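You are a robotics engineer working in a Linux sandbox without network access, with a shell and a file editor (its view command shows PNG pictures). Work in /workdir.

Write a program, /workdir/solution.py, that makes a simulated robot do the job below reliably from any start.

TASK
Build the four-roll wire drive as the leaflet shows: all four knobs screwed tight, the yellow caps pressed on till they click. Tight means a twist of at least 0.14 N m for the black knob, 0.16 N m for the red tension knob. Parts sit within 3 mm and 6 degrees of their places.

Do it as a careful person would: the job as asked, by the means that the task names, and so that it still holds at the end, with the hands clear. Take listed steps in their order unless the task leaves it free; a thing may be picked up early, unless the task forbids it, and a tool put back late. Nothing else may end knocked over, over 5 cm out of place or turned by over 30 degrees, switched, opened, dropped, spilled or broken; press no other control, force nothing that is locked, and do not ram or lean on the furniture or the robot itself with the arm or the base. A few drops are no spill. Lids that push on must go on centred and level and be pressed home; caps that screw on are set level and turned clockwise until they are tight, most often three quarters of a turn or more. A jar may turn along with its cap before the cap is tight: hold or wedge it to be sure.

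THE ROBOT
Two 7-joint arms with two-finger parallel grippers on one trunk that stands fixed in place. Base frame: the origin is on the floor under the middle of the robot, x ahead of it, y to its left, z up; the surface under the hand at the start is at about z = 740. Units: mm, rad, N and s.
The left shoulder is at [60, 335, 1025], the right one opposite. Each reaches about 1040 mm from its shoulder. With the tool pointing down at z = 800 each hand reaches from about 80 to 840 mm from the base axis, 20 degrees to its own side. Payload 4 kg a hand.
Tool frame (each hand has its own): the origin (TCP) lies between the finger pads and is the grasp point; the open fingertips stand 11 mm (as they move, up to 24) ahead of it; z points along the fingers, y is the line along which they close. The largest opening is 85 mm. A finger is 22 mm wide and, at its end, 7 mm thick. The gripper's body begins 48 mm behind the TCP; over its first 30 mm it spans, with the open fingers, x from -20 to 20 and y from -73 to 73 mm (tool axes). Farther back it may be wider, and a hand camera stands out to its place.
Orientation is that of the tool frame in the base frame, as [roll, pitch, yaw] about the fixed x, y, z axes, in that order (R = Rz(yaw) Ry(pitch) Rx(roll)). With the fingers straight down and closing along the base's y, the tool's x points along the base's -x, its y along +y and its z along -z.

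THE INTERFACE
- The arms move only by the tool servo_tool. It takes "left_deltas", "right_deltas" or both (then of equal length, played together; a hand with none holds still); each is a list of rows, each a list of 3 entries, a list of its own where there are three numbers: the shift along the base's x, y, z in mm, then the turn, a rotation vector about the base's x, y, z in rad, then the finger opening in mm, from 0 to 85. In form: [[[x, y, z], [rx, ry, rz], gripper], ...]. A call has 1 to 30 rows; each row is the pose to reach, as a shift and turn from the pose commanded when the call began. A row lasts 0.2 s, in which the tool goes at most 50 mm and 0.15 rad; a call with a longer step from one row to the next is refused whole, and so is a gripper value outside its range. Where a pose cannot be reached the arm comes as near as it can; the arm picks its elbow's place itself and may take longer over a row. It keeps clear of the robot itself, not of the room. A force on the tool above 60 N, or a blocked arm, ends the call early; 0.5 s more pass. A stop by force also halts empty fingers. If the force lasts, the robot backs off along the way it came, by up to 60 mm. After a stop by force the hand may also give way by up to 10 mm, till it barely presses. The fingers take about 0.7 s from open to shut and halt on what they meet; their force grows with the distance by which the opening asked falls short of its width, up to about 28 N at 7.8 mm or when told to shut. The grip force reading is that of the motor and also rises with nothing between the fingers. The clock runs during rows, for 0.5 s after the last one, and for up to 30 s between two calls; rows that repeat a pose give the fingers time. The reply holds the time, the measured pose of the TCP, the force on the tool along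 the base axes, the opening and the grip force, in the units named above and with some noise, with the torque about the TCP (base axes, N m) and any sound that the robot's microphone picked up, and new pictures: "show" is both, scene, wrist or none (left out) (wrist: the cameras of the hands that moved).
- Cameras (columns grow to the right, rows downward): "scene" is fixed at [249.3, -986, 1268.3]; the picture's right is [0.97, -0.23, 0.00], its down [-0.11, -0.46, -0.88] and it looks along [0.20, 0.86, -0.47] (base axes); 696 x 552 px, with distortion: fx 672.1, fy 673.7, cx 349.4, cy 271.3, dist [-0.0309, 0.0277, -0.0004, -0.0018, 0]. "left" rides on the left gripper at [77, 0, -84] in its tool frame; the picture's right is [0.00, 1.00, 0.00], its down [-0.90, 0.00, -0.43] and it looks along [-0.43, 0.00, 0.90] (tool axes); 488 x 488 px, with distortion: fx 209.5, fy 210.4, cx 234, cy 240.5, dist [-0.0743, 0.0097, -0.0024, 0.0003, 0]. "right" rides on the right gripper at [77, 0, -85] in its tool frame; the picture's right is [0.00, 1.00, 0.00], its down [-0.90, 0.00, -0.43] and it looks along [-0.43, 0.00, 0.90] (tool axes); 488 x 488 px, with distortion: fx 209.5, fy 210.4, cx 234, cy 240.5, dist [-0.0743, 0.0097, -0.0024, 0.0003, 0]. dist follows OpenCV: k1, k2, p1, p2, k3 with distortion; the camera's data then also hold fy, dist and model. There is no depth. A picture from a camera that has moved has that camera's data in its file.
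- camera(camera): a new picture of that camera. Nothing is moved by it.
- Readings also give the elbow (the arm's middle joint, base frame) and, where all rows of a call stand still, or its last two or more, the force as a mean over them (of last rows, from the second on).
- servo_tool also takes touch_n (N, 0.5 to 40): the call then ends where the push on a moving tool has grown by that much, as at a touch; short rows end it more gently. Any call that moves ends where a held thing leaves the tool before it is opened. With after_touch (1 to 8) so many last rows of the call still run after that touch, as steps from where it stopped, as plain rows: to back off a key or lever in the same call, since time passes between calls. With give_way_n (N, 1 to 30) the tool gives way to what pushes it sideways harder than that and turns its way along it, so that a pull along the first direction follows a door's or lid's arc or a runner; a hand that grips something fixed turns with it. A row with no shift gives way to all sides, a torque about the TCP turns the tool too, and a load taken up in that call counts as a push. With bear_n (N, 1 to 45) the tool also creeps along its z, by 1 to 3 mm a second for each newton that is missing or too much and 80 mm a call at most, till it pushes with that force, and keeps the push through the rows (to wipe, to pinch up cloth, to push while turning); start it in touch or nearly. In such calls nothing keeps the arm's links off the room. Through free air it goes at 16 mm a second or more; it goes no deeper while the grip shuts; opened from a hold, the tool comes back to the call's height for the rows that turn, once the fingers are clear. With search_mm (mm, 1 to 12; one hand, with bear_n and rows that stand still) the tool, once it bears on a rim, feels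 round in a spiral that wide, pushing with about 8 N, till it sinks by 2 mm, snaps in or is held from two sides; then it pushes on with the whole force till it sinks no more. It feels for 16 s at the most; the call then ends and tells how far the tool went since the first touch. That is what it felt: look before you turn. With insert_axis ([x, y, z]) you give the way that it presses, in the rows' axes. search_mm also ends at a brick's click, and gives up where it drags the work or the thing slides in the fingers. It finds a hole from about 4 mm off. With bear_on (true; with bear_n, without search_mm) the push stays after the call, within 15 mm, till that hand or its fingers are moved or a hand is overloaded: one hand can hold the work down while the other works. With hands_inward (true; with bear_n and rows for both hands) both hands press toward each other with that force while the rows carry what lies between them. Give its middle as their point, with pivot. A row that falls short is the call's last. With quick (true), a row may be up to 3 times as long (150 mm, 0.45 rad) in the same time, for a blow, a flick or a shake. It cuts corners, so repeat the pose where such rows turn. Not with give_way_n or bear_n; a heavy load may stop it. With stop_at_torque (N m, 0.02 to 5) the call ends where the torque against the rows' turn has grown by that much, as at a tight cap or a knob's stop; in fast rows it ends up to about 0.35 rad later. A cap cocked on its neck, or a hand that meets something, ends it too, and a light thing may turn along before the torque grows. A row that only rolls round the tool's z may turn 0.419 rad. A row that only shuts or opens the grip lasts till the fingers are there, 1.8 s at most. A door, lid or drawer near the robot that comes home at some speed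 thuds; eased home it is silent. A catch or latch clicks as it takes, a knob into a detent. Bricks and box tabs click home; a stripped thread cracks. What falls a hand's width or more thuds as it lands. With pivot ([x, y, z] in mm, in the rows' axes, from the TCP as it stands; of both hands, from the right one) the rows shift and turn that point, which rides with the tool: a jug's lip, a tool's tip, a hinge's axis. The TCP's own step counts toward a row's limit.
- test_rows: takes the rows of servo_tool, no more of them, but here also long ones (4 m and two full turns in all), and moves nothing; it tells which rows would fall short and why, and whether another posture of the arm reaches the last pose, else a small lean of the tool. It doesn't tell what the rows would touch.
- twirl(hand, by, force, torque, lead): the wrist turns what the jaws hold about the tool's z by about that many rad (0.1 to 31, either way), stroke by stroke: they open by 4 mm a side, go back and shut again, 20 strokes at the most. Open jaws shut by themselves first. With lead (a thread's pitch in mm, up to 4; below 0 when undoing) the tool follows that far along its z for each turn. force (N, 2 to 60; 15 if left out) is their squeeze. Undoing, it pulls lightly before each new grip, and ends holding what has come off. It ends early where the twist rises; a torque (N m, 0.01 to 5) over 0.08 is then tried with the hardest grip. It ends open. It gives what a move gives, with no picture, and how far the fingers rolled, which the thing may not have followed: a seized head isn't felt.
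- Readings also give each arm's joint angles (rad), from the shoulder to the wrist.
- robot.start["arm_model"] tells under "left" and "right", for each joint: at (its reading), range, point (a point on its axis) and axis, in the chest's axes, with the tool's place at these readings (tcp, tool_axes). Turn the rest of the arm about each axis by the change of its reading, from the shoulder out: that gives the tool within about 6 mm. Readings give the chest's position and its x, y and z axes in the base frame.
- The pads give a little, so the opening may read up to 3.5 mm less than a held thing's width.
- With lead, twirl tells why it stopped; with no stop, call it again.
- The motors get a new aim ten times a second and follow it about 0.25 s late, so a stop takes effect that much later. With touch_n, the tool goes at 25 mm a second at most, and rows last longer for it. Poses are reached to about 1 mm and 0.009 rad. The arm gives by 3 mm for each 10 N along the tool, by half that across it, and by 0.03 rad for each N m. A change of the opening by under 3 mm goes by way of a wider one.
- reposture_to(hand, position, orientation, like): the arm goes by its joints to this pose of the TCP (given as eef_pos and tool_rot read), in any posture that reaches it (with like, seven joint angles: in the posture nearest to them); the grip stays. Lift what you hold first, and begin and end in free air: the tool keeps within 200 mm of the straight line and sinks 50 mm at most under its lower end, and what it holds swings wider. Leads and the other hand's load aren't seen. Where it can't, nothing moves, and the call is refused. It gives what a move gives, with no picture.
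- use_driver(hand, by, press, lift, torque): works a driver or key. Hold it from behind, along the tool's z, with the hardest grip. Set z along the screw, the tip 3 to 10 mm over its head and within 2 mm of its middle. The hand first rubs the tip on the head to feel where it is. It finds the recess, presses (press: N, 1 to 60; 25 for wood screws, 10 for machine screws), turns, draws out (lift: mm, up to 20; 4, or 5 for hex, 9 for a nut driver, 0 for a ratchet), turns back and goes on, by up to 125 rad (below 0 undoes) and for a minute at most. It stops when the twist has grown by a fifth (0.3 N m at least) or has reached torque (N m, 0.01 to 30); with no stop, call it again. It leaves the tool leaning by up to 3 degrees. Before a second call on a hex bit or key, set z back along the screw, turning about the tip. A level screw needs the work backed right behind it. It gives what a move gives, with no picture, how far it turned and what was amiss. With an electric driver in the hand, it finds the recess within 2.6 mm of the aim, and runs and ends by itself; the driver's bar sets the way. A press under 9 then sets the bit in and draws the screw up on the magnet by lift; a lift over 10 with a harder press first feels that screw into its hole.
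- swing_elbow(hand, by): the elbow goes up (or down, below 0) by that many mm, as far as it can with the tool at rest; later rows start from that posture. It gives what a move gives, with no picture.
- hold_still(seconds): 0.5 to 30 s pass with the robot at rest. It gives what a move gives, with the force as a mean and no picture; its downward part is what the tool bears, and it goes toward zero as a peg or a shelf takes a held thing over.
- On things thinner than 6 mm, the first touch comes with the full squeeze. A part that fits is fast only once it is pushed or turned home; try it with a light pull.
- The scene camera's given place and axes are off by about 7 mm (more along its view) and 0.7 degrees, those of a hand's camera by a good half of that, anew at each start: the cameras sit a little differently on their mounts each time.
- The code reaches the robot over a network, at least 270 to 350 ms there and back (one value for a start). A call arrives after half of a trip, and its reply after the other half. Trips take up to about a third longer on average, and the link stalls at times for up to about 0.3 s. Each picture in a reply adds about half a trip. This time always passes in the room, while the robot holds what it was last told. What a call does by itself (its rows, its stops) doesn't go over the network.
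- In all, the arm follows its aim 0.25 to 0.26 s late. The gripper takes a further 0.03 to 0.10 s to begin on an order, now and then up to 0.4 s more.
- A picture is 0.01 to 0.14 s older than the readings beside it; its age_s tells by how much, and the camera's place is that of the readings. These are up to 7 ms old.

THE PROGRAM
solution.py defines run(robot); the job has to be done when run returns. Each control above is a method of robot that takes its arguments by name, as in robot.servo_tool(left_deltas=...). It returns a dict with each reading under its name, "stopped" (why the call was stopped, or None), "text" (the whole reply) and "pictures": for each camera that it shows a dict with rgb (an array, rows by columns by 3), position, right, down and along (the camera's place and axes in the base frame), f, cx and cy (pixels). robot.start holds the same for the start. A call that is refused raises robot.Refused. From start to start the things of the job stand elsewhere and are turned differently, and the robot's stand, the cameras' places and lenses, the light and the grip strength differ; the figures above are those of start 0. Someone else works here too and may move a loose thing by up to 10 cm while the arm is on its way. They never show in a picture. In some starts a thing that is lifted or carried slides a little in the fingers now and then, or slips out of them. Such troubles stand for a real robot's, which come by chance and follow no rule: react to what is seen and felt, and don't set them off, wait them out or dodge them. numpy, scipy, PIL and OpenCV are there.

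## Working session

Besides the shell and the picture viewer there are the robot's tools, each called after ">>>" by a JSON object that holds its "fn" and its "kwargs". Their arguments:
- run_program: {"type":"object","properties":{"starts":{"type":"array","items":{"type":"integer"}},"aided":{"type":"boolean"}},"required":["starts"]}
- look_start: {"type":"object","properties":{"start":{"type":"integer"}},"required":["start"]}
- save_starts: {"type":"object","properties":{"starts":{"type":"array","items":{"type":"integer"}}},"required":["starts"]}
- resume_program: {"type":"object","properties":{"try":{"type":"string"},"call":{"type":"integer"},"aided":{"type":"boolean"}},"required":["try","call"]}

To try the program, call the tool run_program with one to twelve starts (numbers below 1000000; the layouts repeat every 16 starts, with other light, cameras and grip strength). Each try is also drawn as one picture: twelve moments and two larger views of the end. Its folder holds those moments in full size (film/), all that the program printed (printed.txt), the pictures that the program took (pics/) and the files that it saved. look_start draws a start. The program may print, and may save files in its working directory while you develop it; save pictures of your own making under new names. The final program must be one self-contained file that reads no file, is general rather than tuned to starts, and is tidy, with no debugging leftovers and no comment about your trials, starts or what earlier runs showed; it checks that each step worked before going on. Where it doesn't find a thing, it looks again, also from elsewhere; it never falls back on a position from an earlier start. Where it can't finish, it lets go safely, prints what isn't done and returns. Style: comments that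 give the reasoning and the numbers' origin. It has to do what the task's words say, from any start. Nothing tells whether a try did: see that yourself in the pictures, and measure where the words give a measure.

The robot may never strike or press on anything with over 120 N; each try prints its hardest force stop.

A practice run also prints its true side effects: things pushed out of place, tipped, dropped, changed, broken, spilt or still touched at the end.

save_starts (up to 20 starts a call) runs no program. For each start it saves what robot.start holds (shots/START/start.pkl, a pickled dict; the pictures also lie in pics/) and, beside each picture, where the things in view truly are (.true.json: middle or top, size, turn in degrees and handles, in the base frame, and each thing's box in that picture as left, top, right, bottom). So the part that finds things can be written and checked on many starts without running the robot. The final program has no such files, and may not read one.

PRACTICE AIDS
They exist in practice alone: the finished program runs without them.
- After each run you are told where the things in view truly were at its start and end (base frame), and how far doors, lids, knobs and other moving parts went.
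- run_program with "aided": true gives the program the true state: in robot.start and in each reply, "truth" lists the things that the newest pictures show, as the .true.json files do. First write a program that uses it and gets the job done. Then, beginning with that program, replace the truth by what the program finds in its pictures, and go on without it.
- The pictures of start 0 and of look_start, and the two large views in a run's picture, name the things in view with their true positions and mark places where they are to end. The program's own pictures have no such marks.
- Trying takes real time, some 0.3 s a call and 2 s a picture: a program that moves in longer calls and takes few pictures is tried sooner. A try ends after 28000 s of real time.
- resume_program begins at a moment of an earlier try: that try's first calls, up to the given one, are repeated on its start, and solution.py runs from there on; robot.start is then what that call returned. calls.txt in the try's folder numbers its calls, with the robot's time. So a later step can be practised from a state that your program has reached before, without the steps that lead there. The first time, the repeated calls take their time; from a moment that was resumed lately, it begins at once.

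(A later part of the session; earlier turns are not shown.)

```bash
cd /workdir/dev; wc -l src/*.py; cat build.sh; cat sm.py; cat ex12.py
```

```text
    22 src/00_head.py
   152 src/10_geometry.py
   172 src/20_shapes.py
    35 src/30_gripper.py
   285 src/40_vision.py
   243 src/50_hand.py
   242 src/60_bench.py
   222 src/65_finder.py
   269 src/70_plan.py
   399 src/80_job.py
  2041 total
#!/bin/bash
# usage: build.sh [extra files...]  -> solution.py with the harness;  build.sh final -> clean
cd /workdir/dev
if [ "$1" = final ]; then cat src/*.py | grep -v '# DEV$' > ../solution.py; else cat src/*.py "$@" hook.py > ../solution.py; fi
python3 -m py_compile ../solution.py && wc -l ../solution.py
import sys,re,glob
for run in sys.argv[1:]:
  for d in sorted(glob.glob(f'/workdir/runs/{run}*')):
    print('==',d.split('/')[-1]); cur=''; last=''; cnt=0
    for l in open(d+'/log.txt'):
        l=re.sub(r' +',' ',l.rstrip().replace('[ ','[').replace('np.float64',''))
        if l.startswith(' ') and l.split()[0].isdigit(): last=' '.join(l.split()[:2])
        if l.startswith('====='): cur=' '.join(l.split('[')[0].split()[1:])
        m=re.search(r'd=\[(.*?)\]',l); off=m and max(abs(float(x)) for x in m.group(1).split())>2 and cur.split()[-1] in l
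        w=l.split()[0] if l.split() else ''
        show=off or w in('SETBACK','PRESS','REFUSED','Traceback','STRAY','PINCH','SWEEP','review','DROP','DROPS','TRACK','TOPPLED','SIDESTEP') or 'Error' in l or 'SLID' in l or 'heard' in l and 'snap' not in l or w=='left' and float(l.split()[1])>2.5 or w=='stock' and not l.endswith('18 []') or 'out of reach' in l or w=='placed' and (abs(float(l.split()[2]))>2 or float(l.split()[4])<0.33)
        if w=='twists': v=l.split('[')[1].strip(']').split(); print('  tw',len(v),*v[-3:],end='')
        if w=='final' and '-f' in sys.argv: print(l.replace('(','').replace(')',''))
        if show and (cnt:=cnt+1)<60: print(' ',last.split('/')[0],cur,'|',l[:140])
    print('  END',last)

# dev harness: leaves parts in awkward places, to exercise the recovery
LIMIT = 1700
_carry = Builder.carry
def _awkward_pose(self, hand, rng):
    B, load = self.bench, hand.load; kind = load.part.kind; P = Planner(B); H = P.heights
    disc = kind.two_sided and not kind.period
    mode = rng.choice(['lean', 'lean', 'onto'] if disc else ['lean', 'flat'] if kind.period > 4 else ['topple', 'topple', 'flat', 'channel'])
    for attempt in range(6000):
        if attempt == 3000: mode = 'flat'
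        theta = {'lean': rng.uniform(.8, 1.05) if disc else rng.uniform(.3, .55), 'topple': 1.05, 'channel': 1.05}.get(mode, 0)
        rot = turn(EZ * rng.uniform(0, 6.3)) @ turn(load.grip[:3, 1] * theta * rng.choice((-1, 1)))
        if mode == 'onto':
            o = B.loose[rng.integers(len(B.loose))]
            if o.middle[2] > 763: continue
            p = pose_of(apply(B.to_map, o.middle) + unit(np.r_[rng.normal(size=2), 0]) * (o.kind.handles[0].width / 2 + 8), rot)
            p = grounded(kind, p, H[cells(apply(p, kind.points))].max() + 2)
        else:
            way = -EX if mode == 'channel' else (EX, -EX, EY, -EY)[rng.integers(4)]
            at = rng.uniform((-50, -110, 0), (50, 110, 0)); at = at - way * (at @ way) - way * (190 if mode == 'channel' else 130 if way[0] else 195)
            p = grounded(kind, pose_of(at - rot @ kind.middle, rot), -60 if mode == 'channel' else -50)
            def hits(p):
                q = apply(p, kind.points); return (q[:, 2] - H[cells(q)]).min() < -0.5
            if hits(p): continue
            while not hits(moved(p, way)): p = moved(p, way)
            if mode == 'lean' and -way @ rot[:, 2] < 0.97 * np.sin(theta): continue
            if mode != 'channel' and np.abs(apply(p, kind.points) @ way).min() > (65 if way[0] else 130): continue
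            if mode == 'flat' and kind.period > 4 and abs(way @ rot[:, 0]) > .1: continue
        release = B.frame @ p @ load.grip
        lift = max(0, P.lift(release, hand_points(round(hand.gap + 8)), 4) + 1)
        release = moved(release, EZ * lift)
        if lift < (3 if mode == 'lean' else 40) and hand.strain(release) < 1 and hand.strain(moved(release, EZ * 60)) < 1:
            return mode, release, lift
def _dropping(self, hand, target, height, exact=False):
    load = hand.load
    if not hasattr(self, 'rng'):
        self.rng = np.random.default_rng(int(self.hands[0].robot.start['pictures']['left']['rgb'].sum()))
        self.todo = set(self.rng.choice(18, 6, replace=False).tolist()) - {14, 15, 16, 17} | {11}; log('DROPS', sorted(self.todo))
    n = len(self.bench.fitted)
    if n > max(self.todo, default=-1) and n > getattr(self, 'last', -1): raise TimeoutError('all recovered')
    if exact and n in self.todo:
        self.todo.remove(n); self.last = n
        found = _awkward_pose(self, hand, self.rng)
        if found:
            mode, release, lift = found
            self.travel(hand, moved(release, EZ * 20)); hand.lower(release, 5); hand.let_go()
            log('DROP', mode, round(lift), [(apply(self.bench.to_map, t['centre']).round().tolist(), t.get('tilt')) for t in hand.reply.get('truth', []) if t['name'] == load.part.kind.name and norm(t['centre'] - release[:3, 3]) < 150])
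            raise Setback('harness drop')
    return _carry(self, hand, target, height, exact)
Builder.carry = _dropping
Builder.screw = lambda *a: None
_press = Builder.press_home
Builder.press_home = lambda self, hand, part: part.kind.twist or _press(self, hand, part)
MAX_TRIES = 8
_seated = Finder.seated
Finder.seated = lambda self, part, views: _seated(self, part, views) or bool(part.kind.twist)
_advance = Builder.advance
def _meddling(self, steps, failed):
    B = self.bench; n = len(B.fitted)
    if hasattr(self, 'rng') and not hasattr(self, 'when'):
        r = np.random.default_rng(int(self.hands[0].robot.start['pictures']['right']['rgb'].sum()))
        self.when, self.what = r.integers(6, 12), r.choice(['shove', 'knock', 'knock2'])
    if n == getattr(self, 'when', -1):
        self.when = -1; hand = self.hands[0]; hand.opening = 0
        a, b = {'shove': ((-30, 145, -6), (-30, 122, -6)), 'knock': ((-15, 82, 30), (12, 82, 30)), 'knock2': ((35, 0, 30), (8, 0, 30))}[self.what]
        a, b = (pose_of(apply(B.plate, p) + EZ * fingertip(0), tool_axes(0 if self.what == 'shove' else -QUARTER)) for p in (a, b))
        self.travel(hand, moved(a, EZ * 60)); hand.lower(a, 8, stride=10); hand.move(b, 3); hand.move(moved(a, EZ * 0)); hand.move(moved(a, EZ * 60), show='wrist')
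        log('DROP', self.what, [(apply(B.to_map, t['centre']).round().tolist(), t.get('tilt')) for t in hand.reply.get('truth', []) if 'guide' in t['name']])
        if self.what != 'shove': raise Setback('harness knock')
    return _advance(self, steps, failed)
Builder.advance = _meddling
LIMIT = 1500
```

```bash
cd /workdir/dev; cat src/00_head.py src/10_geometry.py src/20_shapes.py src/30_gripper.py
```

```text
"""Builds the four-roll wire drive in the order of its leaflet.

The base plate is both the work and the target on which the hand cameras are
calibrated. Each loose part is found by colour, measured by fitting its shape
to the pictures, looked at again just before it is gripped, checked in the
fingers, set in its place and checked there.
"""
import itertools
from copy import copy
from dataclasses import dataclass, field, replace
from functools import cached_property, lru_cache

import cv2
import numpy as np
from scipy import ndimage
from scipy.spatial.transform import Rotation


class Setback(Exception):
    """A step did not work out; it may be tried again."""


# ---------------------------------------------------------------- geometry
# A pose is a 4 x 4 matrix. Lengths are in mm, angles in rad.

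EX, EY, EZ = np.eye(3)


def first(entry):
    return entry[0]


def norm(v):
    return float(np.linalg.norm(v))


def unit(v):
    v = np.asarray(v, float)
    return v / np.maximum(np.linalg.norm(v, axis=-1, keepdims=True), 1e-9)


def wrap(angle, period=2 * np.pi):
    return (angle + period / 2) % period - period / 2


def turn(rotvec):
    return cv2.Rodrigues(np.array(rotvec, float))[0]


def rotvec_of(rot):
    return Rotation.from_matrix(rot).as_rotvec()


def angle_between(a, b):
    return float(np.arccos(np.clip(unit(a) @ unit(b), -1, 1)))


def swing(a, b):
    """The shortest turn that takes direction a to direction b."""
    axis = np.cross(a, b)
    if norm(axis) < 1e-9:
        axis = np.cross(a, EX if abs(unit(a)[0]) < 0.9 else EY)
    return turn(unit(axis) * angle_between(a, b))


def pose_of(place=(0, 0, 0), rot=np.eye(3)):
    pose = np.eye(4)
    pose[:3, :3], pose[:3, 3] = rot, place
    return pose


def inverse(pose):
    return pose_of(-pose[:3, :3].T @ pose[:3, 3], pose[:3, :3].T)


def apply(pose, points):
    return np.asarray(points, float) @ pose[:3, :3].T + pose[:3, 3]


def moved(pose, shift=(0, 0, 0), rot=np.eye(3)):
    """The pose shifted, and turned about its own origin, in base axes."""
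    return pose_of(pose[:3, 3] + shift, rot @ pose[:3, :3])


def turned_about(pose, point, rot):
    return pose_of(point, rot) @ moved(pose, -point)


def at_height(pose, z):
    return moved(pose, EZ * (z - pose[2, 3]))


def tilt_of(pose):
    return angle_between(pose[:3, 2], EZ)


def yaw_of(pose):
    return np.arctan2(pose[1, 0], pose[0, 0])


def apart(a, b):
    """How far two poses differ: in place (mm) and in turn (rad)."""
    return np.array([norm((a - b)[:3, 3]), norm(rotvec_of(a[:3, :3] @ b[:3, :3].T))])


def lattice(xs, ys, zs):
    return np.stack(np.meshgrid(xs, ys, zs, indexing="ij"), -1).reshape(-1, 3).astype(float)


class Solid:
    """A convex body: an outline, scaled to a list of (z, scale) levels."""

    def __init__(self, outline, levels, colour, at=(0, 0), spacing=2.0):
        self.colour = colour
        n, m = len(outline), len(levels)
        grid = np.array([np.c_[outline * s + at, np.full(n, z)] for z, s in levels])
        self.corners = grid.reshape(-1, 3)
        along = np.roll(grid, -1, 1) - grid
        sides = unit(np.cross(along[:-1], grid[1:] - grid[:-1])).reshape(-1, 3)
        self.normals = np.vstack([sides, -EZ, EZ])
        anchors = np.vstack([grid[:-1].reshape(-1, 3), grid[0, 0], grid[-1, 0]])
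        self.offsets = np.sum(self.normals * anchors, 1)
        edges = []
        for j, k in itertools.product(range(m), range(n)):
            below = (j - 1) * n + k if j else len(sides)
            above = j * n + k if j < m - 1 else len(sides) + 1
            edges.append((grid[j, k], along[j, k], below, above))
            if j < m - 1:
                edges.append((grid[j, k], grid[j + 1, k] - grid[j, k], above, j * n + (k - 1) % n))
        points, tangents, faces = [], [], []
        for start, span, a, b in edges:
            count = int(norm(span) / spacing + 0.63) or 1
            points += [start + span * (i + 0.5) / count for i in range(count)]
            tangents += [unit(span)] * count
            faces += [(a, b)] * count
        self.points, self.tangents, self.faces = map(np.array, (points, tangents, faces))
        pairs = self.normals[self.faces]
        self.outward = unit(pairs.sum(1))
        self.sharp = np.sum(pairs[:, 0] * pairs[:, 1], 1) < 0.3
        self.middle = self.corners.mean(0)
        self.radius = np.linalg.norm(self.corners - self.middle, axis=1).max()

    def entry(self, eye, points):
        """Where the rays from eye enter the body (1 is at the point), else inf."""
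        rays = points - eye
        result = np.full(len(rays), np.inf)
        near = np.linalg.norm(np.cross(unit(rays), self.middle - eye), axis=1) < self.radius
        slope = rays[near] @ self.normals.T
        slope[np.abs(slope) < 1e-9] = 1e-9
        t = (self.offsets - self.normals @ eye) / slope
        enters = np.where(slope < 0, t, 0).max(1)
        leaves = np.where(slope > 0, t, np.inf).min(1)
        result[near] = np.where(enters < leaves, enters, np.inf)
        return result


def circle(n=24):
    angles = np.arange(n) * 2 * np.pi / n
    return np.c_[np.cos(angles), np.sin(angles)]


def rectangle(length, width):
    return np.array([[1, 1], [-1, 1], [-1, -1], [1, -1]]) * [length / 2, width / 2]


def lathe(levels, colour, at=(0, 0), n=24):
    """A turned body from (z, radius) levels."""
    return Solid(circle(n), levels, colour, at)


def block(length, width, low, high, colour, at=(0, 0), spacing=2.0):
    return Solid(rectangle(length, width), [(low, 1), (high, 1)], colour, at, spacing)


# ------------------------------------------------------------------ the kit
# Sizes were measured by fitting these shapes to close pictures. The plate's
# frame lies in the middle of its top face, x toward the pressure arms.

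BENCH_Z = 740       # from the task; only a first guess, the pictures refine it
BENCH_DROP = 60     # the bench lies this far below the plate's top,
BOARD_DROP = 50     # and the wooden board under the plate this far
PLATE_SIZE = (120, 250)

SHAFTS = [(-10.35, 45), (-10.35, -45)]
PINION_PIN = (-24, 0)
END_SOCKETS = [(10.1, 82), (10.1, -82)]
MID_SOCKET = (10.1, 0)
PIVOTS = [(30.5, 13), (30.5, -13)]
AXLES = [(30.5, 45), (30.5, -45)]
STUDS = [(30.5, 104), (30.5, -104)]
BOLTS = list(itertools.product((52.5, -50), (110.4, -110.4)))

PLATE = [
    block(119.2, 248.9, -8, 0, "blue", spacing=4.1),    # inside its rounded edge
    block(19.5, 30.4, 0, 6.6, "steel", MID_SOCKET),
    lathe([(0, 4), (13.7, 4), (16.7, 2.2)], "steel", PINION_PIN),
    *(block(19.5, 21.6, 0, 6.6, "steel", at) for at in END_SOCKETS),
    *(lathe([(0, 5), (23.2, 5), (24.2, 4)], "steel", at) for at in SHAFTS),
    *(lathe([(24.2, 3), (32.1, 3), (33.6, 1.8)], "steel", at) for at in SHAFTS),
    *(lathe([(0, 4), (15.6, 4), (18.6, 2.2)], "steel", at) for at in PIVOTS),
    *(lathe([(0, 4), (11.1, 4), (12.1, 3.2)], "steel", at) for at in STUDS),
    *(lathe([(12.1, 3), (22, 3), (23.5, 1.8)], "steel", at) for at in STUDS),
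    *(lathe([(0, 4), (3, 4)], "steel", at, 12) for at in BOLTS),
]
LETTERING = block(10, 51, -1, 0, "white", (-51, 70))
HOUSING = [block(124, 254, -10, 0, "blue", spacing=200),    # the plate on its legs, 2 mm too large
           *(block(114, 24, -BOARD_DROP, -10, "black", (0, y), 200) for y in (110, -110))]


def hole(radius, z, at=(0, 0)):
    """The mouth of a hole, as a thin patch on a face."""
    return lathe([(z - 0.1, radius), (z + 0.1, radius)], "hole", at, 16)


def disc(radius, bore, colour):
    return [lathe([(0, radius), (12, radius)], colour, n=48), hole(bore, 12)]


def seats(places, z, yaw=0.0):
    return [pose_of((x, y, z), turn(EZ * np.copysign(yaw, y))) for x, y in places]


QUARTER = np.pi / 2
ACROSS, ALONG = (QUARTER, -QUARTER), (0.0, np.pi)   # headings at which the pads close along x, y


@dataclass(eq=False)
class Handle:
    """Where a part may be gripped."""
    width: float        # between the pads
    band: tuple         # from the fingertips up to its top: the heights that the pads touch
    headings: tuple = ()    # of the hand; any will do if it is round
    floor: float = 0    # what the fingers must stay above
    frame: np.ndarray = field(default_factory=pose_of)      # of these figures, in the part's frame


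@dataclass(eq=False)
class Kind:
    """A kind of part. Its frame lies in the middle of its foot."""
    name: str
    solids: list
    handles: list
    seats: list         # where parts of this kind end, in the plate's frame
    entry: float        # how far over its seat it first meets its pin or socket
    headings: tuple     # of the hand over the seat, at which the fingers miss the neighbours
    drop: float = 0     # how far it slides home by itself, since a neighbour stops the fingers
    period: float = 0   # the turn about z after which it is as before; 0 if it is round
    two_sided: bool = False     # either end may be up
    topples: bool = False       # no pin holds it on its seat
    clicks: bool = False
    twist: float = 0.0          # N m, from the task

    @cached_property
    def points(self):
        """Points along all its edges."""
        return np.vstack([np.vstack([solid.corners, solid.points])
                          for solid in self.solids if solid.colour != "hole"])

    @cached_property
    def middle(self):
        return EZ * self.points[:, 2].max() / 2

    def form(self, pose):
        """Its reach in 26 directions, and its axis: alike for poses in which it looks alike."""
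        solids = self.solids[:1] if self.two_sided else self.solids
        reaches = [(apply(pose, solid.corners) @ lattice(*[(-1, 0, 1)] * 3).T).max(0)
                   for solid in solids]
        return np.hstack([*reaches, 10 * pose[:3, 2] * (not self.two_sided)])


# In the order of the leaflet's steps 2 to 9.
KINDS = [
    Kind("white gear", disc(26.2, 5.3, "white"), [Handle(50.3, (3, 12))],
         seats(SHAFTS, 0), 33.6, ACROSS, two_sided=True),
    Kind("brass pinion", disc(21, 4.3, "brass"), [Handle(41, (3, 12))],
         seats([PINION_PIN], 0), 16.7, ACROSS, drop=5, two_sided=True),
    Kind("brass wire guide", [block(15, 13, 0, 36, "brass")],
         [Handle(13.3, (18, 36), ALONG), Handle(15.3, (18, 36), ACROSS)],
         seats(END_SOCKETS, 0, QUARTER), 6.6, ACROSS + ALONG,
         period=np.pi, two_sided=True, topples=True),
    Kind("white wire guide", [block(24, 13, 0, 36, "white")],
         [Handle(13.3, (21, 36), ALONG), Handle(24.3, (21, 36), ACROSS)],
         seats([MID_SOCKET], 0, QUARTER), 6.6, ACROSS + ALONG,
         period=np.pi, two_sided=True, topples=True),
    Kind("pressure arm",
         [block(112, 19, 0, 12, "steel"), lathe([(12, 4), (31, 4), (34, 2.2)], "pin", (-13.5, 0)),
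          hole(4.3, 12, (45.5, 0)), hole(4.3, 12, (-45.5, 0))],
         [Handle(19, (3, 12), ALONG), Handle(8, (15, 31), floor=12, frame=pose_of(-13.5 * EX))],
         seats([(30.5, 58.5), (30.5, -58.5)], 0, QUARTER), 23.5, ACROSS, drop=10, period=2 * np.pi),
    Kind("grooved drive roll", disc(20, 5.3, "steel"), [Handle(40, (3, 12))],
         seats(SHAFTS, 12), 21.6, ACROSS, two_sided=True),
    Kind("black pressure roll", disc(19.8, 4.3, "black"), [Handle(39.3, (3, 12))],
         seats(AXLES, 12), 22, ALONG, drop=5, two_sided=True),
    Kind("yellow axle cap", [lathe([(0, 7.9), (15.6, 7.6)], "yellow")], [Handle(16, (6, 16))],
         seats(AXLES, 24), 10, ACROSS + ALONG, clicks=True),
    Kind("black knob",
         [lathe([(7.2, 12), (10.5, 14.4), (21.5, 14.4), (24, 12.6)], "black", n=6),
          lathe([(0, 7.4), (7.2, 7.4)], "brass"), hole(3.3, 0)], [Handle(26.7, (10, 24))],
         seats(SHAFTS, 24), 9.6, (), twist=0.14),
    Kind("red tension knob",
         [lathe([(28, 10.7), (29, 11.7), (45, 11.7), (46, 10.7)], "red"),
          lathe([(0, 8), (28, 8)], "red")], [Handle(22.8, (30, 46))],
         seats(STUDS, 12), 11.5, (), twist=0.16),
]
STEPS = [(kind, seat) for kind in KINDS for seat in kind.seats]


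@dataclass(eq=False)
class Part:
    kind: Kind
    pose: np.ndarray
    views: list = field(default_factory=list)   # those that show it where it lies now,
    merit: float = 0                            # and how well
    stray: bool = False     # it has fallen on or against something, at any height and angle

    @property
    def middle(self):
        return apply(self.pose, self.kind.middle)

    def pinches(self):
        """Makeshift Handles across its middle as it lies, from every side."""
        for yaw in np.arange(12) * np.pi / 12:
            frame = inverse(self.pose) @ pose_of(self.middle, turn(EZ * yaw))
            points = np.abs(apply(inverse(frame), self.kind.points))
            _, half, top = points[points[:, 0] < 20].max(0)     # of what the pads may meet
            if half < 28:
                yield Handle(2 * half, (-5, top), ALONG, -np.inf, frame)

    def sits_on(self, seat):
        """Whether it is on a seat, if not yet pressed or screwed home."""
        lowered = at_height(self.pose, seat[2, 3])
        return (abs(self.pose[2, 3] - seat[2, 3]) < min(self.kind.entry - 1, 9)
                and np.allclose(self.kind.form(lowered), self.kind.form(seat), rtol=0, atol=5))

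    def overlaps(self, other):
        """Whether its middle lies within 3 mm of the other's outline, seen from above."""
        outline = cv2.convexHull(np.float32(apply(other.pose, other.kind.points)[:, :2]))
        return cv2.pointPolygonTest(outline, self.middle[:2].tolist(), True) > -3


def bodies(parts):
    """The (solid, pose) pairs of these parts."""
    return [(solid, part.pose) for part in parts for solid in part.kind.solids
            if solid.colour != "hole"]


# -------------------------------------------------------------- the gripper
# Its shape in the tool frame, after the task's figures and the pictures.

WIDE_OPEN, PAD_WIDTH = 85, 22
CAMERA = pose_of((76.85, 0, -84.35), turn(-0.4436 * EY) @ turn(np.pi / 2 * EZ))


def fingertip(gap):
    """How far the fingertips stand ahead of the TCP: they ride on 57.5 mm links."""
    return np.sqrt(57.5 ** 2 - (gap / 2 - 5.5) ** 2) - 33


@lru_cache(maxsize=None)
def finger_pieces(gap):
    """Points on the convex pieces of both fingers and of the palm."""
    pad = lattice(np.linspace(-11, 11, 7), (0, 4, 8), (0, 5, 10, 19, 28, 37))
    knuckle = [(x, y, z) for x in (-14, 0, 14)
               for y, z in ((6, 22), (12, 22), (17, 29), (22, 36), (31, 48), (31, 60), (6, 48))]
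    links = [(x, y, z) for x in (-20, 0, 20)
             for y, z in ((1, 40), (13, 39), (24, 60), (24, 75), (-1, 48))]
    pieces = [(np.array(piece) * (1, 1, -1) + (0, gap / 2, fingertip(gap))) * (1, side, 1)
              for piece in (pad, knuckle, links) for side in (1, -1)]
    return pieces + [lattice((-30, 0, 30), (-40, -20, 0, 20, 40), (-48, -75))]


@lru_cache(maxsize=None)
def hand_points(gap):
    """Points all over the hand, with its camera and the wrist, to test for room."""
    wrist = [np.c_[46 * circle(12), np.full(12, z)] for z in (-90, -140, -200, -260, -320)]
    camera = lattice((60, 85, 112), (-26, 0, 26), (-68, -115))
    bulge = lattice((85,), (-45, 0, 45), (-130, -170))
    box = lattice((-64,), (-20, 0, 20), (-72, -105, -135))      # opposite the camera
    return np.vstack([*finger_pieces(gap), *wrist, camera, bulge, box])
```

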